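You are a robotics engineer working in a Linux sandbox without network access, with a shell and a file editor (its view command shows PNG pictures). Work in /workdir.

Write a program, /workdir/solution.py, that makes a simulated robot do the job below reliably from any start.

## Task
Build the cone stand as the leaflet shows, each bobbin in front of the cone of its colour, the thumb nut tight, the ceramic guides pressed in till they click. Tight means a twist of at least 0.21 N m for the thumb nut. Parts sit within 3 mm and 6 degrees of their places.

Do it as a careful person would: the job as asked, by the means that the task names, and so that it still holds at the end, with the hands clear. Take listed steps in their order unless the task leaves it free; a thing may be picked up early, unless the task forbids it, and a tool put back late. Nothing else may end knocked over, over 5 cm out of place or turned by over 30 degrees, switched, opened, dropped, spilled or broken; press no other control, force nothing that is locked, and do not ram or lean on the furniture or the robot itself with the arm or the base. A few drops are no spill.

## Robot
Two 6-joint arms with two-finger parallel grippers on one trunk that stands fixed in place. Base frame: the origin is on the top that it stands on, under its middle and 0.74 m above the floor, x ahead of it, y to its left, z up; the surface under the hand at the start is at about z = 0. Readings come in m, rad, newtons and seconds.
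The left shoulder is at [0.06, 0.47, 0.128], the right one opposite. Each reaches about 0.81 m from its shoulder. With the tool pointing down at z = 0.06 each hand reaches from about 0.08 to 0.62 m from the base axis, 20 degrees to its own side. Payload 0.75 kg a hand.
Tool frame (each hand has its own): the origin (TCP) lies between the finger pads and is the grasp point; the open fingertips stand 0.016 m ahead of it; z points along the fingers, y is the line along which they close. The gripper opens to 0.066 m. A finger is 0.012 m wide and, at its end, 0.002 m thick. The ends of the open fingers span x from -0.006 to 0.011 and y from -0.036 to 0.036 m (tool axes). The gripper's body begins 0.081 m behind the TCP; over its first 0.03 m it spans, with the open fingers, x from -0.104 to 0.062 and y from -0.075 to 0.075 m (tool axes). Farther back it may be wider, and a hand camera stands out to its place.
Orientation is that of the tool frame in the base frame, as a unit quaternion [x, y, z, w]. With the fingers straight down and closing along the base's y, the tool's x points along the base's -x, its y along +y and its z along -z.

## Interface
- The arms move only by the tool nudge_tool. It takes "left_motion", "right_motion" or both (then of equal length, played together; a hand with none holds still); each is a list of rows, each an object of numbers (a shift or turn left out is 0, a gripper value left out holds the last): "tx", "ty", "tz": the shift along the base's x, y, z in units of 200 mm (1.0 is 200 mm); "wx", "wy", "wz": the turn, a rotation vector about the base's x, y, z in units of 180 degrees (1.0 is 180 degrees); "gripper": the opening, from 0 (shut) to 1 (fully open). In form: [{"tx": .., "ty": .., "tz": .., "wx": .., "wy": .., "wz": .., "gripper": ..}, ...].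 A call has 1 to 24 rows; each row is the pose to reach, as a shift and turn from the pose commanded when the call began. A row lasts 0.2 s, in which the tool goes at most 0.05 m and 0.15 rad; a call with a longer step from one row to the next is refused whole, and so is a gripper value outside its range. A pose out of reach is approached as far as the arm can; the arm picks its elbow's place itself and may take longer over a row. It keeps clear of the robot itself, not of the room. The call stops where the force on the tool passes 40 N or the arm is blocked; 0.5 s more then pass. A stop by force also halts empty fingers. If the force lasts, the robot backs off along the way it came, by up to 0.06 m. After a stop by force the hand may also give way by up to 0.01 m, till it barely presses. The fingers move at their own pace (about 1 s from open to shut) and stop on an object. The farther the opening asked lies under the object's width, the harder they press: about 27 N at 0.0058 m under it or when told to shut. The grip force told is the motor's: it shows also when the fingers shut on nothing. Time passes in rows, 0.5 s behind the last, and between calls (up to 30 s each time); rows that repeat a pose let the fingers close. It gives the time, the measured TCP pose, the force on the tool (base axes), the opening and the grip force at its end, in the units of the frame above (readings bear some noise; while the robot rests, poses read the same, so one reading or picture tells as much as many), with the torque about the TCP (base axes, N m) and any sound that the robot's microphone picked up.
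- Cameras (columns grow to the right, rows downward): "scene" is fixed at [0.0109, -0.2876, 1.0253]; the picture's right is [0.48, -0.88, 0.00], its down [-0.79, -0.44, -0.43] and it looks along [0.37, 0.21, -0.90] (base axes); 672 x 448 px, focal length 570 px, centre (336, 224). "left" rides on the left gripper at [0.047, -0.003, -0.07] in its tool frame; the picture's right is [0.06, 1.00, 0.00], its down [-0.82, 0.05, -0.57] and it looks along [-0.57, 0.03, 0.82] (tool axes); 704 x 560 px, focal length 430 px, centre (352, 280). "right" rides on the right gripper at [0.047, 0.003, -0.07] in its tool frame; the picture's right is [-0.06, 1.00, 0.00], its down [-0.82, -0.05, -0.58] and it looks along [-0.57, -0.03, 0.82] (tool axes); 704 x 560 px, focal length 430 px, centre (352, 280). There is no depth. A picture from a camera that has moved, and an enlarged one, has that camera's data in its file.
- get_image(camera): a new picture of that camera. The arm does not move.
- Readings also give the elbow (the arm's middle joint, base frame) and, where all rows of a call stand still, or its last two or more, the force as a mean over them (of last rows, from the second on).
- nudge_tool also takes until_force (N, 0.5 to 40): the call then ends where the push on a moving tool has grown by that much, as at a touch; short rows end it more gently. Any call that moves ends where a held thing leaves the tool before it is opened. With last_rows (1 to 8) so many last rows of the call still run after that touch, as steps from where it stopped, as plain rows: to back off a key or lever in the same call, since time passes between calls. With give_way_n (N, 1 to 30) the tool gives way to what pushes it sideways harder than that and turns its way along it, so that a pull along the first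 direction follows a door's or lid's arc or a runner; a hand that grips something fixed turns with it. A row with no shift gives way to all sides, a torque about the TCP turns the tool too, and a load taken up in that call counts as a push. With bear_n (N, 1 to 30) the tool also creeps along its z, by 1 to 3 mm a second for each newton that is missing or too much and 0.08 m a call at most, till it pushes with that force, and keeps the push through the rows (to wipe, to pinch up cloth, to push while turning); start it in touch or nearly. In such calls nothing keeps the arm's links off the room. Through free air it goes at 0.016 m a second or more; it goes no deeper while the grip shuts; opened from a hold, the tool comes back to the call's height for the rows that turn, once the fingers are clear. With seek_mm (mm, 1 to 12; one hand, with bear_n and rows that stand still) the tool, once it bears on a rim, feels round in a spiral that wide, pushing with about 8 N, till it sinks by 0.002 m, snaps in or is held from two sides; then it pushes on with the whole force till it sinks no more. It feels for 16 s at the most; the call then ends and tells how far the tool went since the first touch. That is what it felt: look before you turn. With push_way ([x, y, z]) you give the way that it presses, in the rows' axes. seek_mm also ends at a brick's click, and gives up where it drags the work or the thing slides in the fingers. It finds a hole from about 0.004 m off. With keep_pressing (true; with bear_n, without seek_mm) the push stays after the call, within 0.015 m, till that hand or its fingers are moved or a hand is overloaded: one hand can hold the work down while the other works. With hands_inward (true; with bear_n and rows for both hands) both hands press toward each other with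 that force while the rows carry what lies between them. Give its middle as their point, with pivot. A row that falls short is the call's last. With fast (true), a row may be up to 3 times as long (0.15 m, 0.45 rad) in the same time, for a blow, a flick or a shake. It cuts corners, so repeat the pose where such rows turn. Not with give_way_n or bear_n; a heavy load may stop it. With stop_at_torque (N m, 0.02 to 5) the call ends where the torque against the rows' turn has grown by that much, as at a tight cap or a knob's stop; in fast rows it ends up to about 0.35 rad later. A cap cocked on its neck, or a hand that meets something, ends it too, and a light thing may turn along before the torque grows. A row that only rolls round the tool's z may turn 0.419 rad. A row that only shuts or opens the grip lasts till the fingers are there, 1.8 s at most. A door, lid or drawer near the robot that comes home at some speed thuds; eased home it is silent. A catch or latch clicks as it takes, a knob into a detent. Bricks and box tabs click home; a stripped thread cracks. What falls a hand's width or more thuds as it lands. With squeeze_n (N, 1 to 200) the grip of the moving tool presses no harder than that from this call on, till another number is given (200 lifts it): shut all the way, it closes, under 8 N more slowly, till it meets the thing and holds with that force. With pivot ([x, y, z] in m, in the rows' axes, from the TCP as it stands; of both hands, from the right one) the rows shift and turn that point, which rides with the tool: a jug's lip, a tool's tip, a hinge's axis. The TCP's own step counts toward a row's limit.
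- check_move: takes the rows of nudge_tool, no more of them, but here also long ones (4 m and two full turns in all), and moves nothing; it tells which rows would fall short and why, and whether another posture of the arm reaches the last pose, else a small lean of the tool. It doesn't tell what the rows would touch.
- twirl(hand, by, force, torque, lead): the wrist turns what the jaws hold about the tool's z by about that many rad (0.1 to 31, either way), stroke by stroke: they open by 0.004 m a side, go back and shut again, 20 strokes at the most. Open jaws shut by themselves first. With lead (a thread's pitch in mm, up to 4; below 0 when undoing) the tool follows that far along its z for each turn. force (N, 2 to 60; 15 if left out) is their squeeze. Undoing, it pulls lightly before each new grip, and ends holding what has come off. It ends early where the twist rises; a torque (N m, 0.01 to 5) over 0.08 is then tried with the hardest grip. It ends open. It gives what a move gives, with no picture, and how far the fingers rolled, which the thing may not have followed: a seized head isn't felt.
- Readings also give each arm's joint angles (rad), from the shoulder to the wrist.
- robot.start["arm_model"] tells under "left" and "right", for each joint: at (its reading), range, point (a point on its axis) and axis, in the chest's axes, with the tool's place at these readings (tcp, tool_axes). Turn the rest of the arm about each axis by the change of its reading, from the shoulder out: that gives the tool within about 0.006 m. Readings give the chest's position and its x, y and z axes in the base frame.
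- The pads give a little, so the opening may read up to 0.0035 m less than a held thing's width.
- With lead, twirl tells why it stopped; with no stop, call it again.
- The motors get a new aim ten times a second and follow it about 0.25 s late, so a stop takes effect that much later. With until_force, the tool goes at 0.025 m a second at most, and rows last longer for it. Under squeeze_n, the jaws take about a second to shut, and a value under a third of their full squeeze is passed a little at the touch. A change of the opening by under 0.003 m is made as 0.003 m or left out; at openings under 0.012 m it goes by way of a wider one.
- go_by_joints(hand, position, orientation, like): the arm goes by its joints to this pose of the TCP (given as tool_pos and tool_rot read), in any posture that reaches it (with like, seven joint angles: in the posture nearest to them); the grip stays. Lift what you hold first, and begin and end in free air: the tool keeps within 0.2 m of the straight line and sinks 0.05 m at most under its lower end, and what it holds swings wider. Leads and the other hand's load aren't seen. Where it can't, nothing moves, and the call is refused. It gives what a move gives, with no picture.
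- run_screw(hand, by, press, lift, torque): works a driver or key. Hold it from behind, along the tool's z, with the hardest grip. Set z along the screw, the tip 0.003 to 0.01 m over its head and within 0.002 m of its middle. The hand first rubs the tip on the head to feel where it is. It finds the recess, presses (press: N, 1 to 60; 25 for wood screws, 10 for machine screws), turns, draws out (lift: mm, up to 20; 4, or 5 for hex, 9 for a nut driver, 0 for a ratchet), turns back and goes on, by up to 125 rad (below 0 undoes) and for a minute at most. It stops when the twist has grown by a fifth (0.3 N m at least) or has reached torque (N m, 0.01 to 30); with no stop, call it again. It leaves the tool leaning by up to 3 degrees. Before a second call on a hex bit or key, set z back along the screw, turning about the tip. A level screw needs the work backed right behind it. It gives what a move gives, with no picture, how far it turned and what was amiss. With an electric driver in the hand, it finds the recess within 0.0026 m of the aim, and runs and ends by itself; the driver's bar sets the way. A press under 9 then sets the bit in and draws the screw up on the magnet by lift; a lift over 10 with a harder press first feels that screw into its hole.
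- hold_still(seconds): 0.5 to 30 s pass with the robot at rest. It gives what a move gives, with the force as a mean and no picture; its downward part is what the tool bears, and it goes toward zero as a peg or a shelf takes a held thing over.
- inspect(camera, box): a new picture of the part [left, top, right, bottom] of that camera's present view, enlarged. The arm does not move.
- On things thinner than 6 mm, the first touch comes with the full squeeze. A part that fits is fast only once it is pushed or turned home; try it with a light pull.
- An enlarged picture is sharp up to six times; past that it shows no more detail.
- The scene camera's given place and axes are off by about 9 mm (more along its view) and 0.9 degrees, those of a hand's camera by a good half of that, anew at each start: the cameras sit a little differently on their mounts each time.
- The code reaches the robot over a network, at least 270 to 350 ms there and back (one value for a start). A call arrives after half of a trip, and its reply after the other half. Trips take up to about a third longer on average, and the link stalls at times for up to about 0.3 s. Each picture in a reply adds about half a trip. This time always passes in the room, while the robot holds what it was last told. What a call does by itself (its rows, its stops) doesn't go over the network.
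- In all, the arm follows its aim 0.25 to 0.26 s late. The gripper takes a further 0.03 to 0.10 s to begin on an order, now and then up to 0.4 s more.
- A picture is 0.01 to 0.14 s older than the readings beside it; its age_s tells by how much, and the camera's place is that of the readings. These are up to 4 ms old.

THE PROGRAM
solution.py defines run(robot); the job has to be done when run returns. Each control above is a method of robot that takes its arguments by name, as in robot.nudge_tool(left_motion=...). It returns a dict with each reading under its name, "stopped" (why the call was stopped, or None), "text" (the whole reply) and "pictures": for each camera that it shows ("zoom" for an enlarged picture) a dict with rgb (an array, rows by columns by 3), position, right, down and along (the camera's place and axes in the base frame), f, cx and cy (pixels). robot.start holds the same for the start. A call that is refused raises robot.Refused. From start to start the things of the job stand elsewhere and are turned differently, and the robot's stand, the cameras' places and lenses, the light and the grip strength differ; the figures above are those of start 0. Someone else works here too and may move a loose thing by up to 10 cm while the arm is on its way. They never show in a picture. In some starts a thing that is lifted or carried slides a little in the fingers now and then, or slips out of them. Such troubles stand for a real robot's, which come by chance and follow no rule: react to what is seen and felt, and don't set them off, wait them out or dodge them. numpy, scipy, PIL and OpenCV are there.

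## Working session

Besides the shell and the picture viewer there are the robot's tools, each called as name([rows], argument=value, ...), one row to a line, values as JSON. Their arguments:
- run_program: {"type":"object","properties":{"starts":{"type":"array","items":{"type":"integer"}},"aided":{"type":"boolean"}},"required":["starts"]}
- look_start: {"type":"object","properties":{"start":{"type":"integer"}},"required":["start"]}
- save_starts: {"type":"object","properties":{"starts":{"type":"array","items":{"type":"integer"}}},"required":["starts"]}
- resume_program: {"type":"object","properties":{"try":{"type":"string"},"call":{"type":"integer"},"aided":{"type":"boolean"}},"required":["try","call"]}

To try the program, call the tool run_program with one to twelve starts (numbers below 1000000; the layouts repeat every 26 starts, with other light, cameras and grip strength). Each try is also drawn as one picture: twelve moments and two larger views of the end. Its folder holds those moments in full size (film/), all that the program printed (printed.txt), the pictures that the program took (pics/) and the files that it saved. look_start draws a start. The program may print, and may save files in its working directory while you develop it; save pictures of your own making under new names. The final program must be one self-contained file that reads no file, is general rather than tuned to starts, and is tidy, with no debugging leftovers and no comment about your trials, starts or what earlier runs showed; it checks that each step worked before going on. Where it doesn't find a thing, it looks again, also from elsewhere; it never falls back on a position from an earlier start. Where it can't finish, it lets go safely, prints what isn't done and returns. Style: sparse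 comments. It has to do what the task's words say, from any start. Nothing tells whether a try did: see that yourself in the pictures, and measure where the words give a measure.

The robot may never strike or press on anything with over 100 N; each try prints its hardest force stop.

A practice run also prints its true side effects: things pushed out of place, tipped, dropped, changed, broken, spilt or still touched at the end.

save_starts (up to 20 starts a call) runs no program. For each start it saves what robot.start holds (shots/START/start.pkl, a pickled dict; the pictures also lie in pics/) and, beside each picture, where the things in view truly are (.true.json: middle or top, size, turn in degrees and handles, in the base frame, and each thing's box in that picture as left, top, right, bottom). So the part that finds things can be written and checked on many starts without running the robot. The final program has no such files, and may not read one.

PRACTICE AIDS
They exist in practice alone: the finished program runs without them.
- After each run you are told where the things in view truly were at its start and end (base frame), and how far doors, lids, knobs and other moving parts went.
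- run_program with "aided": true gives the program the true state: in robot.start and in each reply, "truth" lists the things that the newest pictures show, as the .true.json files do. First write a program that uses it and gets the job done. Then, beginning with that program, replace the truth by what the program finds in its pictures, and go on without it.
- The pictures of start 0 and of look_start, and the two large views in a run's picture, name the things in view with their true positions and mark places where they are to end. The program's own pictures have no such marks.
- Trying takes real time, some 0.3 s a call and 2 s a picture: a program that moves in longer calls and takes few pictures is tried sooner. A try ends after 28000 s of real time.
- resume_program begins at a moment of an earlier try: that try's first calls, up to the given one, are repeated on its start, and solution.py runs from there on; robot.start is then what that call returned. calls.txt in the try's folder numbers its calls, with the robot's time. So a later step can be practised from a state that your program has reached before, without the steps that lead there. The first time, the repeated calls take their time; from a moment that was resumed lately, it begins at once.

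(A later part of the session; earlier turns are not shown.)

```bash
cd /workdir; cat src/d_vision.py src/e_arm.py
```

```text
# ---------------------------------------------------------------- pictures

class Body:
    """A shape at a pose, as a picture is compared with it. `spread` maps a fit's unknowns to its shift and turn."""

    def __init__(self, shape, T, spread=None, traced=True):
        self.shape, self.T, self.spread, self.traced = shape, T.copy(), spread, traced
        self.support = self.seen = 0.0


class View:
    BINS = 8

    def __init__(self, picture, camera):
        self.rgb = np.ascontiguousarray(picture['rgb'])
        self.h, self.w = self.rgb.shape[:2]
        self.f, self.c = picture['f'], np.array([picture['cx'], picture['cy']]) - 0.5
        self.camera, self.T = camera, camera.T
        self.blocked = np.zeros((self.h, self.w), bool)
        self.smooth = cv2.GaussianBlur(np.log(self.rgb.astype(np.float32) + 40), (0, 0), 0.8)
        self.gx = cv2.Sobel(self.smooth, cv2.CV_32F, 1, 0, scale=1 / 8)
        self.gy = cv2.Sobel(self.smooth, cv2.CV_32F, 0, 1, scale=1 / 8)
        self.floor = max(0.004, 1.6 * float(np.median(np.sqrt((self.gx[::3, ::3] ** 2 + self.gy[::3, ::3] ** 2).sum(2)))))
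        self.maps = None

    def project(self, P):
        C = (np.asarray(P) - self.T[:3, 3]) @ self.T[:3, :3]
        return self.f * C[..., :2] / np.maximum(C[..., 2:], 1e-4) + self.c

    def rays(self, uv):
        d = (np.asarray(uv, float) - self.c) / self.f
        return np.concatenate([d, np.ones_like(d[..., :1])], -1) @ self.T[:3, :3].T

    def on_level(self, uv, z):
        d = self.rays(uv)
        return self.T[:3, 3] + d * (z - self.T[2, 3]) / np.minimum(d[..., 2:], -1e-3)

    def clear(self, uv, margin=3):
        x, y = np.rint(uv[..., 0]).astype(int), np.rint(uv[..., 1]).astype(int)
        inside = (x >= margin) & (x < self.w - margin) & (y >= margin) & (y < self.h - margin)
        return inside & ~self.blocked[np.clip(y, 0, self.h - 1), np.clip(x, 0, self.w - 1)]

    def distances(self):
        """Per edge direction, the distance in pixels to the nearest edge that runs that way."""
        if self.maps is None:
            xx, xy, yy = (self.gx ** 2).sum(2), (self.gx * self.gy).sum(2), (self.gy ** 2).sum(2)
            phi = 0.5 * np.arctan2(2 * xy, xx - yy)
            size = np.sqrt(0.5 * (xx + yy + np.hypot(2 * xy, xx - yy))) * (300 / self.floor)
            size = np.minimum(size, 30000)
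            edge = cv2.Canny((size * np.cos(phi)).astype(np.int16), (size * np.sin(phi)).astype(np.int16),
                             500, 1000, L2gradient=True) > 0
            ys, xs = np.nonzero(edge & ~self.blocked)
            self.maps = np.empty((self.BINS, self.h, self.w), np.float32)
            for k in range(self.BINS):
                near = np.abs(wrap(phi[ys, xs] - k * np.pi / self.BINS, np.pi)) < 0.9 * np.pi / self.BINS
                empty = np.ones((self.h, self.w), np.uint8)
                empty[ys[near], xs[near]] = 0
                self.maps[k] = np.minimum(cv2.distanceTransform(empty, cv2.DIST_L2, 3), 99)
        return self.maps

    def nearness(self, uv, normal, width):
        """How near each model point lies to an edge of its direction, 0 to 1."""
        k = np.rint(np.arctan2(normal[..., 1], normal[..., 0]) / np.pi * self.BINS).astype(int) % self.BINS
        x, y = np.rint(uv[..., 0]).astype(int), np.rint(uv[..., 1]).astype(int)
        d = self.distances()[k, np.clip(y, 0, self.h - 1), np.clip(x, 0, self.w - 1)]
        return np.where(self.clear(uv, 1), 1 / (1 + (d / width) ** 2), 0.3)

    def edges_across(self, uv, normal, reach):
        """Along each normal: offsets of the edges found there and their strengths, 0 to 1."""
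        d = np.arange(-reach - 1, reach + 1.01, 0.5, dtype=np.float32)
        at = (uv[:, None] + d[None, :, None] * normal[:, None]).astype(np.float32)
        gx, gy = (cv2.remap(g, at, None, cv2.INTER_CUBIC, borderMode=cv2.BORDER_REPLICATE) for g in (self.gx, self.gy))
        nx, ny = normal[:, None, None, 0], normal[:, None, None, 1]
        g = np.sqrt(((gx * nx + gy * ny) ** 2).sum(2))
        side = np.sqrt(((gy * nx - gx * ny) ** 2).sum(2))
        a, b, c = g[:, :-2], g[:, 1:-1], g[:, 2:]
        peak = (b >= a) & (b > c) & (side[:, 1:-1] < 0.6 * b + 0.5 * self.floor)
        offset = d[1:-1] + 0.25 * (a - c) / np.minimum(a - 2 * b + c, -1e-9) * peak
        b = np.maximum(b - 0.6 * self.floor, 0)
        return offset, peak * b / (b + 3 * self.floor)


def camera_pose(picture):
    R = np.column_stack([picture['right'], picture['down'], picture['along']])
    u, _, vt = np.linalg.svd(R)
    return pose(picture['position'], u @ vt)


def first_hit(bodies, eye, D):
    best = np.full(len(D), np.inf)
    length2 = (D * D).sum(1)
    for b in bodies:
        c = apply(b.T, b.shape.centre) - eye
        close = np.flatnonzero(c @ c - (D @ c) ** 2 / length2 < b.shape.radius ** 2)
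        if len(close):
            best[close] = np.minimum(best[close], b.shape.hit(apply(inv(b.T), eye), D[close] @ b.T[:3, :3]))
    return best


def trace(view, bodies, step=6, whole=False):
    """The edge points of the bodies that face the camera: place, tangent, weight and owner."""
    eye = view.T[:3, 3]
    found = [np.zeros((0, 8))]
    for i, b in enumerate(bodies):
        if b.traced:
            e = b.shape.edges(apply(inv(b.T), eye), step / view.f)
            P = apply(b.T, e[:, :3])
            keep = (view.clear(view.project(P)) | whole) & ((P - eye) @ view.T[:3, 2] > 0.02)
            found.append(np.c_[P, e[:, 3:6] @ b.T[:3, :3].T, e[:, 6], np.full(len(e), i)][keep])
    e = np.vstack(found)
    D = e[:, :3] - eye
    depth = np.linalg.norm(D, axis=1)
    across = np.cross(D, e[:, 3:6]) / depth[:, None]
    shown = np.linalg.norm(across, axis=1) > 0.25
    across = unit(across) * (depth * 0.7 / view.f)[:, None]
    limit = 1 - (1.5 * MM + 2 * depth / view.f) / depth
    both = first_hit(bodies, eye, np.vstack([D + across, D - across])).reshape(2, -1)
    e = e[shown & (both.max(0) > limit)]
    return e[:, :3], e[:, 3:6], e[:, 6], e[:, 7].astype(int)


class Fit:
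    """Moves the camera and the bodies, within their spreads, till the model's edges lie on the picture's."""

    def __init__(self, view, bodies, spread):
        self.view, self.bodies, self.spread = view, bodies, spread
        self.start = view.T.copy(), [b.T.copy() for b in bodies]
        self.z = np.zeros(spread.shape[1])
        self.score, self.cov = 0.0, np.eye(len(self.z))

    def put(self, z):
        self.z = z
        self.view.T = shifted(self.start[0], self.spread @ z)
        for b, T in zip(self.bodies, self.start[1]):
            if b.spread is not None:
                b.T = shifted(T, b.spread @ z)

    def sample(self, step):
        self.P, self.tangent, self.weight, self.owner = trace(self.view, self.bodies, step)
        self.local = np.zeros_like(self.P)
        for i in np.unique(self.owner):
            self.local[self.owner == i] = apply(inv(self.bodies[i].T), self.P[self.owner == i])

    def linearise(self):
        """Picture places, normals and the motion of each point with each unknown."""
        view, P = self.view, self.P
        for i in np.unique(self.owner):
            P[self.owner == i] = apply(self.bodies[i].T, self.local[self.owner == i])
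        R, eye = view.T[:3, :3], view.T[:3, 3]
        C = (P - eye) @ R
        lens = (R.T[None, :2] - C[:, :2, None] / C[:, 2, None, None] * R[:, 2]) * (view.f / C[:, 2])[:, None, None]
        t = unit(np.einsum('nij,nj->ni', lens, self.tangent))

        def motion(rows, origin):
            return np.concatenate([lens[rows], np.cross((P[rows] - origin)[:, None], lens[rows])], 2)

        J = -motion(slice(None), eye) @ self.spread
        for i in np.unique(self.owner):
            b, rows = self.bodies[i], self.owner == i
            if b.spread is not None:
                J[rows] += motion(rows, b.T[:3, 3]) @ b.spread
        return view.project(P), np.c_[-t[:, 1], t[:, 0]], J

    def search(self, seed, count=400, rounds=7):
        """A coarse search by chance over the whole spread. Returns a few different good guesses."""
        self.sample(9)
        if len(self.P) < 8:
            return [self.z]
        uv, normal, J = self.linearise()
        rng = np.random.default_rng(seed)
        pick = rng.permutation(len(uv))[:220]
        uv, normal, J, w = uv[pick], normal[pick], J[pick], self.weight[pick] / self.weight[pick].sum()
        gain, axes = np.linalg.eigh(np.einsum('nik,nil->kl', J, J) / len(uv))
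        gain = np.sqrt(np.maximum(gain, 1e-9))
        Z = rng.normal(size=(3 * count, len(self.z))) * 1.2 * (gain > 1.5) @ axes.T
        Z[0] = 0
        first = np.clip(0.4 * gain.max(), 2.0, 14)
        for width in np.geomspace(first, 1.5, rounds):
            moved = uv + (Z @ J.reshape(-1, len(self.z)).T).reshape(len(Z), -1, 2)
            score = self.view.nearness(moved, normal, width) @ w - 0.002 * ((Z + self.z) ** 2).sum(1)
            best = Z[np.argsort(-score)[:count // 10]]
            jitter = np.minimum(0.8 * width / gain, 0.7) * rng.normal(size=(count, len(self.z))) @ axes.T
            Z = np.vstack([best, best[(rng.random(count) ** 2 * len(best)).astype(int)] + jitter])
        guesses = []
        for z in best:
            if len(guesses) < 3 and all(norm((z - other) @ axes * gain) > 3 for other in guesses):
                guesses.append(z)
        return [self.z + z for z in guesses]

    def refine(self, widths=(3, 2, 1.4, 1, 0.8, 0.7)):
        for n, width in enumerate(widths):
            if n % 3 == 0:
                self.sample(6)
            if len(self.P) < 6:
                self.score = 0.0
                for b in self.bodies:
                    b.support, b.seen = 0.0, 0
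                return self
            uv, normal, J = self.linearise()
            A = np.einsum('ni,nik->nk', normal, J)
            offset, strength = self.view.edges_across(uv, normal, np.ceil(2.5 * width + 1))
            dz, rows = np.zeros_like(self.z), np.arange(len(uv))
            for _ in range(3):
                like = strength ** 2 / (1 + ((offset - (A @ dz)[:, None]) / (1.3 * width)) ** 2) ** 2
                k = like.argmax(1)
                w = self.weight * like[rows, k] / 1.0 ** 2
                H = (A.T * w) @ A + np.eye(len(dz))
                dz = np.linalg.solve(H, A.T @ (w * offset[rows, k]) - self.z)
            self.put(self.z + dz)
        self.miss = offset[rows, k] - A @ dz
        self.uv, self.normal = uv + J @ dz, normal
        self.match = (strength > 0.2).astype(float) * np.exp(-0.5 * ((offset - (A @ dz)[:, None]) / 1.0) ** 2)
        self.match = self.match.max(1)
        self.cov = np.linalg.inv(H)
        for i, b in enumerate(self.bodies):
            rows = self.owner == i
            b.seen = float(self.weight[rows].sum())
            b.support = float(self.match[rows] @ self.weight[rows] / (b.seen + 2))
        self.score = float(self.match @ self.weight / (self.weight.sum() + 2))
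        return self

    def solve(self, tries=1, enough=0.8):
        results = []
        for seed in range(tries):
            if seed % 2:
                self.put(np.random.default_rng(seed).normal(size=len(self.z)))
            for z in self.search(seed):
                self.put(z)
                self.refine((3, 2, 1.2))
                results.append((self.score - 0.002 * self.z @ self.z, self.z))
            self.put(max(results, key=lambda r: r[0])[1])
            if self.refine((1.5, 1, 0.7)).score > enough:
                break
        return self


def tone(rgb):
    v = np.log(np.maximum(rgb, 0) + 10)
    return np.stack([v.mean(-1), v[..., 0] - v[..., 1], v[..., 2] - v[..., 1]], -1)


def likeness(tones, kind, name):
    """How well each tone meets a colour of this kind of thing, 0 to 1."""
    def like(wanted):
        tolerance = np.array([0.45, 0.11, 0.13]) + 0.15 * np.abs(wanted) * (0, 1, 1)
        return np.exp(-0.5 * (((tones - wanted) / tolerance) ** 2).sum(-1))

    own = like(COLOURS[kind][name])
    return np.maximum(own, like(THREAD[name])) if kind == 'bobbin' else own


def surface_tones(view, bodies, body, count=10):
    """The tones of a grid of pixels that show this body."""
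    corners = view.project(apply(body.T, body.shape.skin))
    low, high = np.clip(corners.min(0), 0, (view.w, view.h)), np.clip(corners.max(0), 0, (view.w, view.h))
    uv = np.stack(np.meshgrid(*np.linspace(low, high, count + 2)[1:-1].T), -1).reshape(-1, 2)
    uv = uv[view.clear(uv)]
    D, eye = view.rays(uv), view.T[:3, 3]
    own = first_hit([body], eye, D)
    uv = np.rint(uv[np.isfinite(own) & (own <= first_hit(bodies, eye, D))]).astype(int)
    return tone(np.exp(view.smooth[uv[:, 1], uv[:, 0]]) - 40)


def scan(view, shape, poses, tile, width, painted):
    """Slides the shape about each pose by up to half a tile. Returns the poses at which edges and colour fit, best first."""
    def paint(uv):
        x, y = np.rint(np.clip(uv, 0, (view.w - 1, view.h - 1))).astype(int).T
        return painted[y, x].T

    inside = shape.skin[np.random.default_rng(0).permutation(len(shape.skin))[:24]] * 0.75 + 0.25 * shape.centre
    results = []
    for T in poses:
        depth = norm(apply(T, shape.centre) - view.T[:3, 3])
        line = spaced(-tile / 2, tile / 2, 1.2 * width * depth / view.f)
        shifts = np.stack(np.meshgrid(line, line, 0.0), -1).reshape(-1, 1, 3)
        uv = view.project(apply(T, inside) + shifts)
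        clear = view.clear(uv, 1)
        colour = np.where(clear, paint(uv), 0.3).mean(1) * (clear.mean(1) > 0.25)
        shifts, colour = shifts[colour > 0.33], colour[colour > 0.33]
        if not len(colour):
            continue
        P, tangent, weight, _ = trace(view, [Body(shape, T)], max(6, 0.12 * shape.radius * view.f / depth), whole=True)
        if len(P) < 8:
            continue
        normal = unit(view.project(P + MM * tangent) - view.project(P))[:, ::-1] * (-1, 1)
        uv = view.project(P + shifts)
        contrast = np.abs(paint(uv + 1.3 * width * normal) - paint(uv - 1.3 * width * normal))
        edges = view.nearness(uv, normal, width) + np.where(view.clear(uv, 1), contrast, 0.1)
        score = edges @ weight / weight.sum() + 0.4 * colour
        results.append((score.max(), pose(shifts[score.argmax(), 0]) @ T))
    return sorted(results, key=lambda r: -r[0])
# ---------------------------------------------------------------- arms

class Trouble(Exception):
    """A step did not go as planned."""


class NoWay(Trouble):
    """A move cannot be made; nothing has moved."""


class Lost(Exception):
    """The job cannot go on."""


class Lag:
    """Learns by how much each joint trails its aim: an offset of the command, each joint's sag and its friction."""

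    OFFSET = np.repeat([5 * MM, 0.012], 3) ** 2
    SAG = (np.array([2, 10, 5, 3, 4, 2]) * 1e-3) ** 2
    FRICTION = (np.array([1, 5, 2, 1, 1, 1]) * 1e-3) ** 2

    def __init__(self):
        self.x = np.r_[np.zeros(12), np.array([2.5, 17, 7, 2, 4, 3]) * 1e-3]
        self.P = np.diag(np.r_[self.OFFSET, self.SAG, self.FRICTION])

    @staticmethod
    def terms(T, J, way):
        inverse = np.linalg.inv(J)
        return np.hstack([inverse[:, :3], inverse[:, 3:] @ T[:3, :3], np.eye(6), np.diag(way)])

    def lead(self, T, J, way):
        return self.terms(T, J, way) @ self.x

    def wander(self, share):
        self.P += share * np.diag(np.r_[np.zeros(6), self.SAG, 0.5 * self.FRICTION])

    def restart(self):
        """After a stop the robot's command is the measured pose."""
        self.x[:6] = self.P[:6] = self.P[:, :6] = 0
        self.P[:6, :6] = 0.3 * np.diag(self.OFFSET)
        self.wander(0.5)

    def learn(self, T, J, way, trailed, stuck):
        H, scatter = self.terms(T, J, way), np.linalg.inv(J) * np.repeat([0.7 * MM, 0.005], 3)
        noise = scatter @ scatter.T + np.diag((0.3 * self.x[12:] * stuck) ** 2)
        gain = self.P @ H.T @ np.linalg.inv(H @ self.P @ H.T + noise)
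        self.x += gain @ np.clip(trailed - H @ self.x, -0.03, 0.03)
        self.x[12:] = np.clip(self.x[12:], 1e-3, 0.03)
        self.P -= gain @ H @ self.P


class Arm(Frame):
    """One arm. Its error as a frame is that of its joint readings; `hand` takes up what these don't explain."""

    JOINTS = [0, 1, 3, 4, 5, 6]
    FULL = 0.066
    SLACK = doubt(0.8, 0.15)

    def __init__(self, robot, belief, name):
        self.robot, self.name = robot, name
        model, chest = robot.start['arm_model'][name], np.array(robot.start['chest position'])
        self.limits = np.array(model['range'])[self.JOINTS]
        self.points = np.array(model['point'])[self.JOINTS] + chest
        self.axes = unit(np.array(model['axis'])[self.JOINTS])
        self.home = pose(model['tcp'] + chest, Rotation.from_matrix(np.transpose(model['tool_axes'])).as_matrix())
        self.q = self.q_home = np.array(model['at'])[self.JOINTS]
        self.shoulder = self.points[1]
        self.offset, self.lag = np.zeros(6), Lag()
        J = self.jacobian(self.q)[:3]
        self.prior = np.linalg.inv(np.eye(6) / (3 * DEG) ** 2 + J.T @ J / (5 * MM) ** 2)
        super().__init__(belief, None, np.eye(4), self.prior)
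        self.mount = inv(self.home) @ camera_pose(robot.start['pictures'][name])
        self.hand = Frame(belief, self, np.eye(4), self.SLACK)
        self.camera = Frame(belief, self.hand, self.mount, doubt(6, 0.5))
        self.fingers = Thing(belief, 'fingers')
        self.fingers.put(self.hand.T, doubt(0.3, 0.2), self.hand)
        self.load, self.parked, self.snaps = None, False, 0
        self.read(robot.start)
        self.command = self.fk(self.q)

    @property
    def T(self):
        return self.fk(self.q + self.offset)

    @property
    def tool(self):
        return self.hand.T

    def motion(self, point):
        M = np.zeros((6, len(self.belief.P)))
        M[:, self.slot] = self.jacobian(self.q + self.offset, point)
        return M

    def correct(self, step):
        self.offset = self.offset + step

    def chain(self, q):
        T, origins, axes = np.eye(4), [], []
        for p, a, turn in zip(self.points, self.axes, q - self.q_home):
            origins.append(T[:3, :3] @ p + T[:3, 3])
            axes.append(T[:3, :3] @ a)
            R = rot(a * turn)
            T = T @ pose(p - R @ p, R)
        return T @ self.home, np.array(origins), np.array(axes)

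    def fk(self, q):
        return self.chain(q)[0]

    def tool_at(self, q):
        return self.fk(q + self.offset) @ self.hand.local

    def jacobian(self, q, point=None):
        T, origins, axes = self.chain(q)
        return np.vstack([np.cross(axes, (T[:3, 3] if point is None else point) - origins).T, axes.T])

    def ik(self, T, q):
        for _ in range(25):
            now, origins, axes = self.chain(q)
            e = gap(T, now)
            if norm(e) < 1e-5:
                return q
            J = np.vstack([np.cross(axes, now[:3, 3] - origins).T, axes.T])
            step = np.linalg.solve(J.T @ J + 1e-5 * np.eye(6), J.T @ e)
            q = q + step * min(1, 0.5 / norm(step))
        return None

    def stretch(self, T):
        """How far the wrist stands from the shoulder."""
        return norm(T[:3, 3] - 0.2 * T[:3, 2] - self.shoulder)

    def bearing(self, point):
        return float(np.arctan2(point[1] - self.shoulder[1], point[0] - self.shoulder[0]))

    def joints_for(self, T, seed=None):
        """The readings at which the tool truly stands at T, or None where it can't."""
        if self.stretch(T) > 0.592:
            return None
        if seed is None:
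            seed = np.array([0, 0.2, 1.2, 0, 1.7, 0])
            seed[0] = self.q_home[0] + self.axes[0, 2] * (self.bearing(T[:3, 3] - 0.2 * T[:3, 2]) - self.bearing(self.home[:3, 3]))
            now, _, axes = self.chain(seed)
            seed[5] = rotvec(turn_onto(T[:3, 2], now[:3, 2]) @ T[:3, :3] @ now[:3, :3].T) @ axes[5]
        q = self.ik(T @ inv(self.hand.local), seed + self.offset)
        if q is None:
            return None
        q = q - self.offset
        low, high = self.limits[:, 0] + 0.05, self.limits[:, 1] - 0.05
        low[2], high[2], low[4] = 0.4, 2.7, 0.25
        return q if (q > low).all() and (q < high).all() else None

    def line(self, goal, q=None, step=0.03, turn=0.1):
        """Joint readings along a straight line to the goal, or None where it leaves the arm's reach."""
        q = self.q if q is None else q
        start, path = self.tool_at(q), []
        d = gap(goal, start)
        n = int(max(1, np.ceil(norm(d[:3]) / step), np.ceil(norm(d[3:]) / turn)))
        for i in range(1, n + 1):
            q = self.joints_for(shifted(start, d * i / n), q)
            if q is None:
                return None
            path.append(q)
        return path

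    def stand_at(self, q):
        kept = np.exp(-norm(q - self.q) / 0.8 - 0.003)
        self.hand.local = shifted(np.eye(4), gap(self.hand.local, np.eye(4)) * kept)
        self.hand.fade(kept, (1 - kept ** 2) * self.SLACK)
        self.q = q

    def read(self, reply):
        key = self.name + '_'
        T = pose(reply[key + 'tool_pos'], Rotation.from_quat(reply[key + 'tool_rot']).as_matrix())
        coarse = np.array(reply[key + 'joint angles'])[self.JOINTS]
        weight = np.r_[np.full(3, 1 / 0.1e-3), np.full(3, 1 / 0.7e-3)]
        J = self.jacobian(coarse) * weight[:, None]
        self.stand_at(coarse + np.linalg.solve(J.T @ J + np.eye(6) / 1e-3 ** 2, J.T @ (gap(T, self.fk(coarse)) * weight)))
        self.opening = reply[key + 'opening']
        self.force = np.array(reply.get(key + 'mean force', reply[key + 'ft_force']))
        self.twist = float(np.array(reply[key + 'torque']) @ T[:3, 2])
        self.snaps += any(word in str(reply.get('heard')) for word in ('snap', 'click'))

    def view(self, picture):
        q = self.ik(camera_pose(picture) @ inv(self.mount), self.q)
        self.stand_at(self.q if q is None else q)
        self.fingers.shape = finger_shape(self.opening)
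        return View(picture, self.camera)

    def hide_fingers(self, view):
        mask = np.zeros((view.h, view.w), np.uint8)
        for side in (-1, 1):
            uv = view.project(apply(self.fingers.T, finger_points(FINGER_OUTLINE, self.opening, side) * MM))
            cv2.fillPoly(mask, [np.rint(uv).astype(np.int32)], 1)
            cv2.polylines(mask, [np.rint(uv).astype(np.int32)], True, 1, int(3 + view.f / 70))
        view.blocked = mask > 0
        return view

    def send(self, aims, grip=None, **options):
        """Plays joint aims as rows. Returns why it stopped, or None."""
        poses, last = [], self.command
        for q in aims:
            T = self.fk(q)
            d = gap(T, last)
            n = int(max(1, np.ceil(norm(d[:3]) / 0.049), np.ceil(norm(d[3:]) / 0.147)))
            poses += [shifted(last, d * i / n) for i in range(1, n + 1)]
            last = T
        while poses:
            rows = []
            for T in poses[:24]:
                d = gap(T, self.command)
                if rows and norm(d[3:]) > 2.9:
                    break
                rows.append(dict(zip(('tx', 'ty', 'tz', 'wx', 'wy', 'wz'), map(float, np.r_[d[:3] / 0.2, d[3:] / np.pi]))))
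                if grip is not None:
                    rows[-1]['gripper'] = float(np.clip(grip / self.FULL, 0, 1))
            stopped = self.play(rows, poses[len(rows) - 1], **options)
            poses = poses[len(rows):]
            if stopped:
                return stopped
        return None

    def play(self, rows, command, **options):
        try:
            reply = self.robot.nudge_tool(**{self.name + '_motion': rows}, **options)
        except self.robot.Refused as refusal:
            raise Trouble(f'a move of the {self.name} arm was refused: {refusal}')
        self.read(reply)
        self.command, self.parked = command, False
        if reply['stopped']:
            self.command = self.fk(self.q)
            self.lag.restart()
        return reply['stopped']

    def grip(self, opening, **options):
        self.play([{'gripper': float(np.clip(opening / self.FULL, 0, 1))}] * 2, self.command, **options)

    def holds(self, part):
        give = 9 if part.kind in SQUEEZE else 4.5
        return -give < self.opening / MM - HOLDS[part.kind][1] < 3.5

    def led(self, q, way):
        return q + self.lag.lead(self.fk(q), self.jacobian(q), way)

    def follow(self, path, grip=None, learn=True, idle=0.0, **options):
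        """Follows joint readings, leading each joint by its lag, but for those that turn less than `idle` in all.
        Learns from the move unless it is one in touch."""
        aims, way, before = [], np.zeros(6), self.q
        busy = np.ptp([before] + path, axis=0) >= idle
        for q0, q in zip([before] + path, path):
            way = np.where(busy & (np.abs(q - q0) > 2e-4), np.clip((q - q0) / 1.5e-3, -1, 1), way)
            aims.append(self.led(q, way))
        stopped = self.send(aims + [aims[-1], self.led(path[-1], 0.5 * way)], grip, **options)
        self.lag.wander(0.015 + 0.3 * min(norm((self.q - before)[:5]), 1.5))
        if learn and not stopped:
            stuck = np.abs(self.q - before) < 1e-3
            self.lag.learn(self.fk(self.q), self.jacobian(self.q), way, aims[-1] - self.q, stuck)
        if self.load and ('left the tool' in str(stopped) or not self.holds(self.load)):
            raise Trouble(f'the {self.load.kind} slipped in the fingers')
        return stopped

    def go(self, goal, step=0.03, **options):
        path = self.line(goal, step=step, turn=3.3 * step)
        if path is None:
            raise NoWay(f'the {self.name} arm cannot reach {np.round(goal[:3, 3], 3)}')
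        return self.follow(path, **options)

    def settle(self, goal, across=0.8 * MM, tries=4):
        for _ in range(tries):
            d = gap(goal, self.tool)
            if norm(d[:2]) < across and abs(d[2]) < 1.5 * across and norm(d[3:]) < 0.8 * DEG:
                break
            self.go(goal, 0.015)
```

```bash
cd /workdir; cat src/f_eyes.py src/g_hands.py src/h_find.py
```

```text
# ---------------------------------------------------------------- looking

class Eyes:
    """Keeps the belief in step with what the hand cameras show."""

    def __init__(self, robot):
        self.robot, self.belief = robot, Belief()
        self.left, self.right = self.arms = [Arm(robot, self.belief, name) for name in ('left', 'right')]
        self.things, self.back = [], 0.495
        self.wood = {arm.camera: WOOD for arm in self.arms}
        self.base = self.add('base')
        self.trays = {arm: self.add(arm.name + ' tray') for arm in self.arms}

    def add(self, kind):
        self.things.append(Thing(self.belief, kind))
        return self.things[-1]

    def known(self):
        return [t for t in self.things if t.known]

    def picture(self, arm, box=None):
        if box is None:
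            return self.robot.get_image(camera=arm.name)['pictures'][arm.name]
        return self.robot.inspect(camera=arm.name, box=[int(v) for v in box])['pictures']['zoom']

    def look(self, arm, box=None):
        return arm.hide_fingers(arm.view(self.picture(arm, box)))

    def arm_of(self, view):
        return next(arm for arm in self.arms if arm.camera is view.camera)

    def zoom(self, view, point, size):
        """An enlarged picture of what lies round a point of this view."""
        view.T = view.camera.T
        half = np.clip(size * view.f / norm(point - view.T[:3, 3]) / view.h, 0.09, 0.5) * np.array([view.w, view.h])
        middle = np.clip(view.project(point), half, (view.w, view.h) - half)
        return self.look(self.arm_of(view), np.r_[middle - half, middle + half])

    def compare(self, view, things, absent=()):
        """A fit of these things to the view; other known things only hide them."""
        L, G = self.belief.factor(np.vstack([f.motion(f.T[:3, 3]) for f in [view.camera, *things]]))
        bodies = [Body(t.shape, t.T, L[6 * i + 6:6 * i + 12]) for i, t in enumerate(things)]
        bodies += [Body(t.shape, t.T, traced=False) for t in self.known() if t not in things and t not in absent]
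        view.T = view.camera.T
        fit = Fit(view, bodies, L[:6])
        fit.gain = G
        return fit

    def accept(self, fit):
        self.belief.update(fit.gain, fit.z, fit.cov)
        fit.view.T = fit.view.camera.T

    def find_fingers(self, arm, picture):
        fit = self.compare(arm.view(picture), [arm.fingers]).solve(14, 0.85)
        if fit.score > 0.75:
            self.accept(fit)
        return fit.score > 0.75

    def colour_of(self, fit, thing, body):
        """The likeliest of the thing's colours and how well it is met."""
        tones = surface_tones(fit.view, fit.bodies, body) - self.wood[fit.view.camera]
        if len(tones) < 5:
            return thing.colour, None
        colours = COLOURS[thing.kind]
        name = min(colours, key=lambda name: norm((tones.mean(0) - colours[name])[1:]))
        return name, float(np.quantile(likeness(tones, thing.kind, name), 0.7))

    def in_view(self, view, thing):
        P = apply(thing.T, thing.shape.skin[::3])
        return (view.clear(view.project(P)) & ((P - view.T[:3, 3]) @ view.T[:3, 2] > 0.02)).mean()

    def vagueness(self, view, thing):
        """By how much the thing may stand elsewhere, as the camera sees it."""
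        H = (thing.motion(thing.middle) - view.camera.motion(thing.middle))[:3]
        return float(np.sqrt(np.trace(H @ self.belief.P @ H.T)))

    def sift(self, view, things, tries):
        """Fits the things, leaving out those that don't show. Returns the fit, those in it and the rest."""
        least = {t: 0.55 if t.large and self.vagueness(view, t) > 4 * MM else 0.4 for t in things}
        missing = []
        while things:
            fit = self.compare(view, things, missing).solve(tries, 0.65)
            poor = [t for t, b in zip(things, fit.bodies) if not self.convincing(fit, t, b, least[t]) and b.seen > 8]
            if not poor:
                return fit, things, missing
            missing += poor
            things = [t for t in things if t not in poor]
        return None, [], missing

    def track(self, view):
        """Fits known things to the view. Returns those that it shows and those that are not where they were."""
        view.T = view.camera.T
        shares = {t: self.in_view(view, t) for t in self.known()}
        slivers = [t for t in shares if t.large and shares[t] < 0.15 and self.vagueness(view, t) > 3 * MM]
        things = [t for t in shares if shares[t] > 0.02 and not any(t.rides_on(s) for s in slivers)]
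        anchors = [t for t in things if t.large and shares[t] > 0.25]
        result = self.sift(view, things, 3)
        supports = np.array([t.support for t in anchors])
        if (supports < 0.55).any():
            before = self.belief.P.copy()
            self.doubt_all(view, anchors)
            wide = self.sift(view, things, 5)
            gains = np.array([t.support for t in anchors]) - supports
            if gains.sum() > 0.15 and (supports + gains)[gains.argmax()] > 0.62:
                result = wide
            else:
                self.belief.P = before
        fit, things, missing = result
        if fit:
            self.accept(fit)
            self.note_wood(fit, things)
        view.T = view.camera.T
        return [t for i, t in enumerate(things) if fit.bodies[i].seen > 8], missing

    def doubt_all(self, view, anchors):
        """Allows for an earlier misfit of the arm or of the large things."""
        arm = self.arm_of(view)
        arm.loosen(0.15 * arm.prior)
        for thing in anchors:
            thing.loosen(doubt((6, 6, 0.5), (0.1, 0.1, 2)))

    def recheck(self, view, thing, slack):
        """Lets a thing move within the slack where it then fits the view clearly better."""
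        near = self.compare(view, [thing]).solve()
        before = self.belief.P.copy()
        thing.loosen(slack)
        far = self.compare(view, [thing]).solve(1 if near.score > 0.75 else 5, 0.7)
        if far.score > max(near.score + 0.07, 0.5):
            self.accept(far)
        else:
            self.belief.P = before

    def convincing(self, fit, thing, body, least):
        colour, met = self.colour_of(fit, thing, body)
        grain = 3 * max(fit.view.floor - 0.015, 0)
        thing.support = body.support + grain + (0 if met is None else 0.3 * min(met - 0.5, 0))
        if thing.support > least + 0.1 and thing.colour is None:
            thing.colour = colour
        return thing.support > least and (thing.colour in (None, colour) or thing.fitted or thing.parent is self.arm_of(fit.view).hand)

    def note_wood(self, fit, things):
        for thing, body in zip(things, fit.bodies):
            if thing in self.trays.values():
                tones = surface_tones(fit.view, fit.bodies, body, 14)
                if len(tones) > 30:
                    self.wood[fit.view.camera] = np.median(tones, 0)

    def level_at(self, x, y):
        for thing, top in [(self.base, PLATE_TOP)] + [(tray, TRAY_TOP) for tray in self.trays.values()]:
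            if thing.known and (np.abs(apply(inv(thing.T), (x, y, 0))[:2]) < thing.shape.high[:2]).all():
                return thing.T[2, 3] + top * MM
        return 0.0

    def explained(self, view):
        """The pixels that show small things which are known."""
        mask = np.zeros((view.h, view.w), np.uint8)
        for thing in self.known():
            P = apply(thing.T, thing.shape.skin)
            if not (thing.large or thing.sought) and ((P - view.T[:3, 3]) @ view.T[:3, 2] > 0.02).all():
                cv2.fillConvexPoly(mask, cv2.convexHull(np.rint(view.project(P)).astype(np.int32)), 1)
        return mask > 0

    def guesses(self, view, thing, centre, radius):
        """Likely resting poses of the thing round a centre, with their scores."""
        shape = thing.shape
        pixel = norm(view.T[:3, 3] - np.r_[centre[:2], 0]) / view.f
        width = 8 if thing.large else 1.6 + 0.03 * shape.radius / pixel
        tile = 0.12 if thing.large else np.clip(30 * width * pixel, 0.025, 0.04)
        tones = tone(np.exp(view.smooth) - 40) - self.wood[view.camera]
        painted = np.max([likeness(tones, thing.kind, name) for name in COLOURS[thing.kind] if thing.colour in (None, name)], 0)
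        painted[self.explained(view)] *= 0.3
        borders = spaced(-radius, radius, tile)
        line, tile, poses = (borders[1:] + borders[:-1]) / 2, borders[1] - borders[0], []
        turn = np.clip(1.5 * width * pixel / shape.radius, (6 if thing.large else 10) * DEG, 20 * DEG)
        for x, y in [centre[:2] + (a, b) for a in line for b in line if np.hypot(a, b) < radius + tile / 2]:
            for tilt in TILTS.get(thing.kind, (0,)):
                span = HEADINGS.get(thing.kind, 180 if tilt else 0) * DEG
                level = 0.0 if thing.large else self.level_at(x, y)
                poses += [resting(shape, heading, tilt * DEG, x, y, level) for heading in spaced(-span, span, turn)]
        found = []
        for score, T in scan(view, shape, poses, tile, width, painted):
            if len(found) == 4 or score < max([0.6] + [0.75 * s for s, _ in found]):
                break
            middle = apply(T, shape.centre)
            same = any(norm(middle - apply(F, shape.centre)) < 0.3 * shape.radius and norm(gap(T, F)[3:]) < 0.6 for _, F in found)
            if not same and (thing.large or self.room_for(thing, T) > -3 * MM):
                found.append((score, T))
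        if thing is self.base:
            found += [(score, T @ flat_pose(0, 0, 0, np.pi)) for score, T in found]
        return found

    def room_for(self, thing, T):
        P = apply(T, thing.shape.centre + 0.8 * (thing.shape.skin - thing.shape.centre))
        return min([t.shape.distance(apply(inv(t.T), P)).min() for t in self.known() if t is not thing and not t.large], default=1.0)

    def suppose(self, view, thing, T, cov):
        """Puts a thing where a picture suggests it, so that it shares the camera's error in the plane."""
        thing.put(T, cov)
        thing.tie(view.camera.motion(T[:3, 3]) * np.array([1, 1, 0, 0, 0, 1])[:, None])

    def trials(self, view, thing, centre, radius, hints=()):
        """Fits the thing at each likely pose. Returns merit, start, doubt and fit, the best first."""
        view.T = view.camera.T
        others = [t for t in self.known() if t.large and self.in_view(view, t) > 0.1]
        tried = []
        for score, T in self.guesses(view, thing, np.asarray(centre), radius) + [(0.8, T) for T in hints]:
            middle = T[:3, :3] @ thing.shape.centre
            if thing.large:
                priors = [doubt((15, 15, 0), (0, 0, 5), middle)]
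            else:
                spin = 8 if thing.kind in HEADINGS or abs(T[2, 2]) < 0.9 else 0
                priors = [doubt((4, 4, 1.5), (0.5, 0.5, spin), middle), doubt(4, (12, 12, spin), middle)]
            for n, prior in enumerate(priors):
                self.suppose(view, thing, T, prior)
                fit = self.compare(view, [thing] + others).solve(2 if thing.large else 1, 0.7)
                self.convincing(fit, thing, fit.bodies[0], 1.0)
                merit = thing.support - 0.1 * n - 0.05 * (T[2, 2] < -0.5) - 1.5 / (fit.bodies[0].seen + 1)
                if self.colour_of(fit, thing, fit.bodies[0])[1] is not None:
                    tried.append((merit + 0.3 * score, (merit, T, prior, fit)))
        thing.known = False
        view.T = view.camera.T
        return [trial for _, trial in sorted(tried, key=lambda t: -t[0])]

    def closer(self, view, thing, trials):
        """Tries again, in enlarged pictures, the few places that look promising."""
        places = []
        for merit, T, _, fit in trials:
            middle = apply(fit.bodies[0].T, thing.shape.centre)
            if merit > 0.3 and len(places) < 3 and all(norm(middle - p) > thing.shape.radius for p in places):
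                places.append(middle)
                hint = pose((middle - apply(T, thing.shape.centre)) * (1, 1, 0)) @ T
                yield from self.trials(self.zoom(view, middle, 1.2 * thing.shape.radius + 0.012), thing, middle, 0.012, [hint])[:1]

    def hunt(self, view, thing, centre, radius):
        """Looks for a thing round a centre. Where it isn't found, the belief stays as it was."""
        before = thing.known, thing.parent, thing.local, self.belief.P.copy()
        thing.known = False
        trials = self.trials(view, thing, centre, radius)
        for merit, T, prior, fit in trials[:1] if thing.large else self.closer(view, thing, trials):
            colour = self.colour_of(fit, thing, fit.bodies[0])[0]
            if merit > 0.55 and thing.colour in (None, colour):
                self.suppose(fit.view, thing, T, prior)
                self.accept(fit)
                thing.colour, thing.sought = colour, False
                self.back = max(self.back, apply(thing.T, thing.shape.skin)[:, 0].max() + 0.005)
                return True
        thing.known, thing.parent, thing.local, self.belief.P = before
        return False
# ---------------------------------------------------------------- moving about

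def raised(T, height):
    return pose(EZ * height) @ T


class Hands(Eyes):
    """Finds free ways for the hands and what they hold."""

    def __init__(self, robot):
        super().__init__(robot)
        self.pole = unit(np.array(robot.start['pictures']['scene']['position']) - 0.08 * EZ)
        self.aimed, self.barred = np.eye(4), []

    def fixed_room(self, P):
        """How far each point is from the camera's pole, the arms' feet and the leaflet."""
        up = P - 0.08 * EZ
        over2 = np.maximum(up[:, 2], 0) ** 2
        pole = np.sqrt(np.einsum('ij,ij->i', up, up) - np.maximum(up @ self.pole, 0) ** 2 + 1e-9) - 0.03
        foot = np.sqrt(P[:, 0] ** 2 + P[:, 1] ** 2 + over2) - 0.05
        x, y, _ = self.left.shoulder
        feet = np.sqrt((P[:, 0] - x) ** 2 + (np.abs(P[:, 1]) - y) ** 2 + over2) - 0.11
        leaflet = (self.back - P[:, 0]) * np.cos(27 * DEG) + P[:, 2] * np.sin(27 * DEG)
        return np.minimum(np.minimum(pole, foot), np.minimum(feet, leaflet))

    def ill_luck(self, T):
        """How often the hand has had trouble when it came this way."""
        return sum(norm(T[:2, 3] - B[:2, 3]) < 0.03 and np.trace(T[:3, :3].T @ B[:3, :3]) > 2.85 for B in self.barred)

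    def room(self, P, margin=0.0, ignore=()):
        """How far points keep from the fixed and the known things, beyond a margin; 30 mm at the most."""
        margin = margin + np.zeros(len(P))
        least = min(0.03, (np.minimum(self.fixed_room(P), P[:, 2]) - margin).min())
        columns = np.ascontiguousarray(P.T)
        low, high, widest = columns.min(1), columns.max(1), margin.max()
        for thing in self.known():
            T, shape = thing.T, thing.shape
            middle = T[:3, :3] @ shape.centre + T[:3, 3]
            if thing not in ignore and np.maximum(low - middle, middle - high).max() - shape.radius - widest < least:
                local = T[:3, :3].T @ (columns - T[:3, 3:])
                near = np.maximum(shape.low[:, None] - local, local - shape.high[:, None]).max(0) - margin < least
                if near.any():
                    least = min(least, (shape.distance(local.T[near]) - margin[near]).min())
        return least

    def hand_room(self, arm, T, opening, ignore=(), q=None):
        P, margin = hand_points(opening)
        P = apply(T, P)
        if q is not None:
            joints = arm.chain(q)[1]
            P = np.vstack([P, np.linspace(joints[2], T[:3, 3] - 0.2 * T[:3, 2], 10)])
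            margin = np.r_[margin, np.full(10, 0.045)]
        return self.room(P, margin, (*ignore, arm.load))

    def way_room(self, arm, q, opening):
        T = arm.tool_at(q)
        room = self.hand_room(arm, T, opening, q=q)
        if arm.load:
            room = min(room, self.room(apply(T @ arm.load.local, arm.load.shape.skin), ignore=[arm.load]))
        return room

    def lifted(self, arm, q, level):
        """A way straight up to a level, drawn in towards the shoulder where the arm is too short."""
        T = arm.tool_at(q)
        if level <= T[2, 3]:
            return [q]
        inwards = unit((arm.shoulder - T[:3, 3]) * (1, 1, 0))
        for pull in (0, 0.015, 0.03, 0.06, 0.1):
            path = arm.line(pose(inwards * pull + EZ * (level - T[2, 3])) @ T, q)
            if path:
                return [q] + path
        return None

    def leg(self, arm, q, level, aside):
        path = self.lifted(arm, q, level)
        if path and any(aside):
            more = arm.line(pose(aside) @ arm.tool_at(path[-1]), path[-1])
            return more and path + path[-1:] + more
        return path

    def route(self, arm, goal, opening, wanted=0.016):
        """Up, across and down again, as low as leaves room; with a step aside where that is needed."""
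        ends = [self.way_room(arm, q, opening) for q in (arm.q, goal)]
        best, lowest = (-1.0, None), min(arm.tool[2, 3], arm.tool_at(goal)[2, 3])
        inwards = np.sign(arm.shoulder[1])
        for aside, level in product(((0, 0, 0), (0.05, 0, 0), (0, 0.06 * inwards, 0), (-0.05, 0, 0)), np.arange(lowest, 0.37, 0.025)):
            up, down = self.leg(arm, arm.q, level, aside), self.leg(arm, goal, level, aside)
            if not up or not down:
                continue
            d = gap(arm.tool_at(down[-1]), arm.tool_at(up[-1]))
            n = int(max(1, np.ceil(norm(d[:3]) / 0.03), np.ceil(np.abs(down[-1] - up[-1]).max() / 0.11)))
            across = list(np.linspace(up[-1], down[-1], n + 1)[1:])
            needs = [(q, min([wanted] + [ends[0] + 0.004 * (i + 1)] * (len(up) == 1) + [ends[1] + 0.004 * (n - i - 1)] * (len(down) == 1)))
                     for i, q in enumerate(across)]
            needs += [(q, min(end - MM, wanted / 2)) for leg, end in zip((up, down), ends) for q in leg[1:]]
            spare = 1.0
            for q, need in needs:
                spare = min(spare, self.way_room(arm, q, opening) - need)
                if spare < best[0] + 0.1 * MM:
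                    break
            else:
                best = spare, up[1:] + up[1:][-1:] + across + down[::-1][:-1] + down[:len(down) > 1]
                if spare > -0.1 * MM:
                    break
        if best[0] < -wanted / 2:
            raise NoWay(f'no free way for the {arm.name} hand')
        return best[1]

    def travel(self, arm, goal, opening=None):
        opening, q = None if arm.load else opening, arm.joints_for(goal)
        if q is None:
            raise NoWay(f'the {arm.name} arm cannot reach {np.round(goal[:3, 3], 3)}')
        self.aimed = goal
        stopped = arm.follow(self.route(arm, q, max(arm.opening, opening or 0)), opening)
        if stopped or np.abs(arm.q - q).max() > 0.15:
            raise Trouble(f'the {arm.name} hand did not get where it was sent ({stopped or "out of reach"})')

    def viewpoints(self, arm, target, distance):
        """Free poses from which the camera has the target well before it, the handiest first."""
        poses, others = [], [Body(t.shape, t.T) for t in self.known() if not t.large and norm(t.middle - target) > 0.015]
        for turn in np.array([0, -30, 30, -60, 60, -90, 90]) * DEG:
            for tilt in np.array([0, 15, 30]) * DEG:
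                R = hand_axes(0.6 * arm.bearing(target) + turn, tilt)
                eye = target - R @ (-np.sin(20 * DEG), 0, np.cos(20 * DEG)) * distance
                T = pose(eye - R @ arm.camera.local[:3, 3], R)
                if 0.27 < arm.stretch(T) < 0.575:
                    hidden = first_hit(others, eye, (target - eye)[None])[0] < 0.95
                    poses.append((abs(turn) + 2 * tilt + 2 * hidden + self.ill_luck(T), T))
        for _, T in sorted(poses, key=lambda p: p[0]):
            q = arm.joints_for(T)
            if q is not None and self.way_room(arm, q, arm.FULL) > 0.02:
                yield T
# ---------------------------------------------------------------- finding things

class Finder(Hands):
    """Moves the cameras till things are found."""

    SURVEY_LEVEL = 0.26
    TABLE = [(x, y) for x in (0.16, 0.31, 0.46) for y in spaced(-0.56, 0.56, 0.16)]

    def park(self, arm):
        if not arm.parked:
            place = arm.shoulder * (1, 0.9, 0) + (0.17, 0, self.SURVEY_LEVEL)
            self.travel(arm, pose(place, hand_axes(0.0)), arm.FULL)
            arm.parked = True

    def use(self, arm):
        """Gets the other arm out of the way."""
        self.park(self.left if arm is self.right else self.right)

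    def view_of(self, arm, target, distance, nth=0):
        """Takes the camera to the nth handiest place before a target and refreshes all that it shows."""
        self.use(arm)
        for n, T in enumerate(self.viewpoints(arm, np.asarray(target, float), distance)):
            if nth <= n < nth + 4:
                try:
                    self.travel(arm, T, arm.FULL)
                except NoWay:
                    continue
                return self.refresh(arm)
        return None

    def refresh(self, arm):
        """Looks, and follows up loose things that have been moved."""
        view = self.look(arm)
        view.shown, missing = self.track(view)
        if [thing for thing in missing if thing.large and self.follow_up(view, thing)]:
            view.shown, missing = self.track(view)
        for thing in missing:
            self.follow_up(view, thing)
        return view

    def follow_up(self, view, thing):
        near = thing.large or norm(thing.middle - view.T[:3, 3]) < 0.4
        free = not (thing.fitted or thing.sought or any(thing is arm.load for arm in self.arms))
        return near and free and self.in_view(view, thing) > 0.6 and self.look_round(view, thing)

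    def look_round(self, view, thing):
        """Hunts in this view round the place where the thing last was."""
        thing.sought = True
        for radius in (0.12,) if thing.large else (0.04, 0.13):
            if self.hunt(view, thing, thing.middle, radius):
                view.shown.append(thing)
                return True
        return False

    def search(self, thing, centre):
        """Looks over the table, outwards from a centre, and then once more from other sides."""
        thing.known = False
        places = [centre[:2]] + sorted(self.TABLE, key=lambda p: norm(p - np.array(centre[:2])))
        for nth in (0, 3):
            for x, y in places:
                arm = self.left if y > 0.1 else self.right if y < -0.1 else thing.arm
                view = self.view_of(arm, (x, y, 0), 0.37 if thing.large else 0.28, nth)
                if view and self.hunt(view, thing, (x, y), 0.17 if thing.large else 0.12):
                    view.shown.append(thing)
                    return view
        raise Lost(f'the {thing.kind} is nowhere to be seen')

    def locate(self, thing):
        """Gets a fresh view of a thing, wherever it now is."""
        y = thing.middle[1]
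        arm = self.left if y > 0.1 else self.right if y < -0.2 else thing.arm
        for distance, nth in product((0.33,) if thing.large else (0.22, 0.33), (0, 3)):
            view = self.view_of(arm, thing.middle, distance, nth)
            if view and (thing in view.shown or self.look_round(view, thing)):
                thing.sought = False
                return view
        return self.search(thing, thing.middle)

    def calibrate(self):
        for arm in self.arms:
            arm.follow(self.lifted(arm, arm.q, self.SURVEY_LEVEL) or [arm.q], arm.FULL)
        for arm in self.arms:
            if not self.find_fingers(arm, self.picture(arm)):
                self.park(arm)
                if not self.find_fingers(arm, self.picture(arm)):
                    raise Lost(f'the {arm.name} camera does not show its fingers')

    def survey(self):
        self.calibrate()
        self.base.arm = self.right
        self.search(self.base, (0.35, -0.1))
        for arm, centre in ((self.right, (0.37, -0.37)), (self.left, (0.35, 0.2))):
            self.survey_tray(arm, centre)
            self.view_of(arm, (self.base.middle + 2 * self.trays[arm].middle) / 3 * (1, 1, 0), 0.3, 1)

    def survey_tray(self, arm, centre):
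        tray = self.trays[arm]
        tray.arm = arm
        self.search(tray, centre)
        parts = []
        for kind, x, y, z, turn in TRAYS[tray.kind]:
            part = self.add(kind)
            part.arm, part.home = arm, (x, y, z)
            part.put(tray.T @ flat_pose(x * MM, y * MM, z * MM, turn * DEG),
                     doubt((1.5, 1.5, 0.5), (0.3, 0.3, 2 * (kind in HEADINGS))), tray)
            parts.append(part)
        view = self.view_of(arm, tray.at(20), 0.35)
        shown = view.shown if view else []
        for part in parts:
            if part not in shown:
                shown += self.locate(part).shown
```

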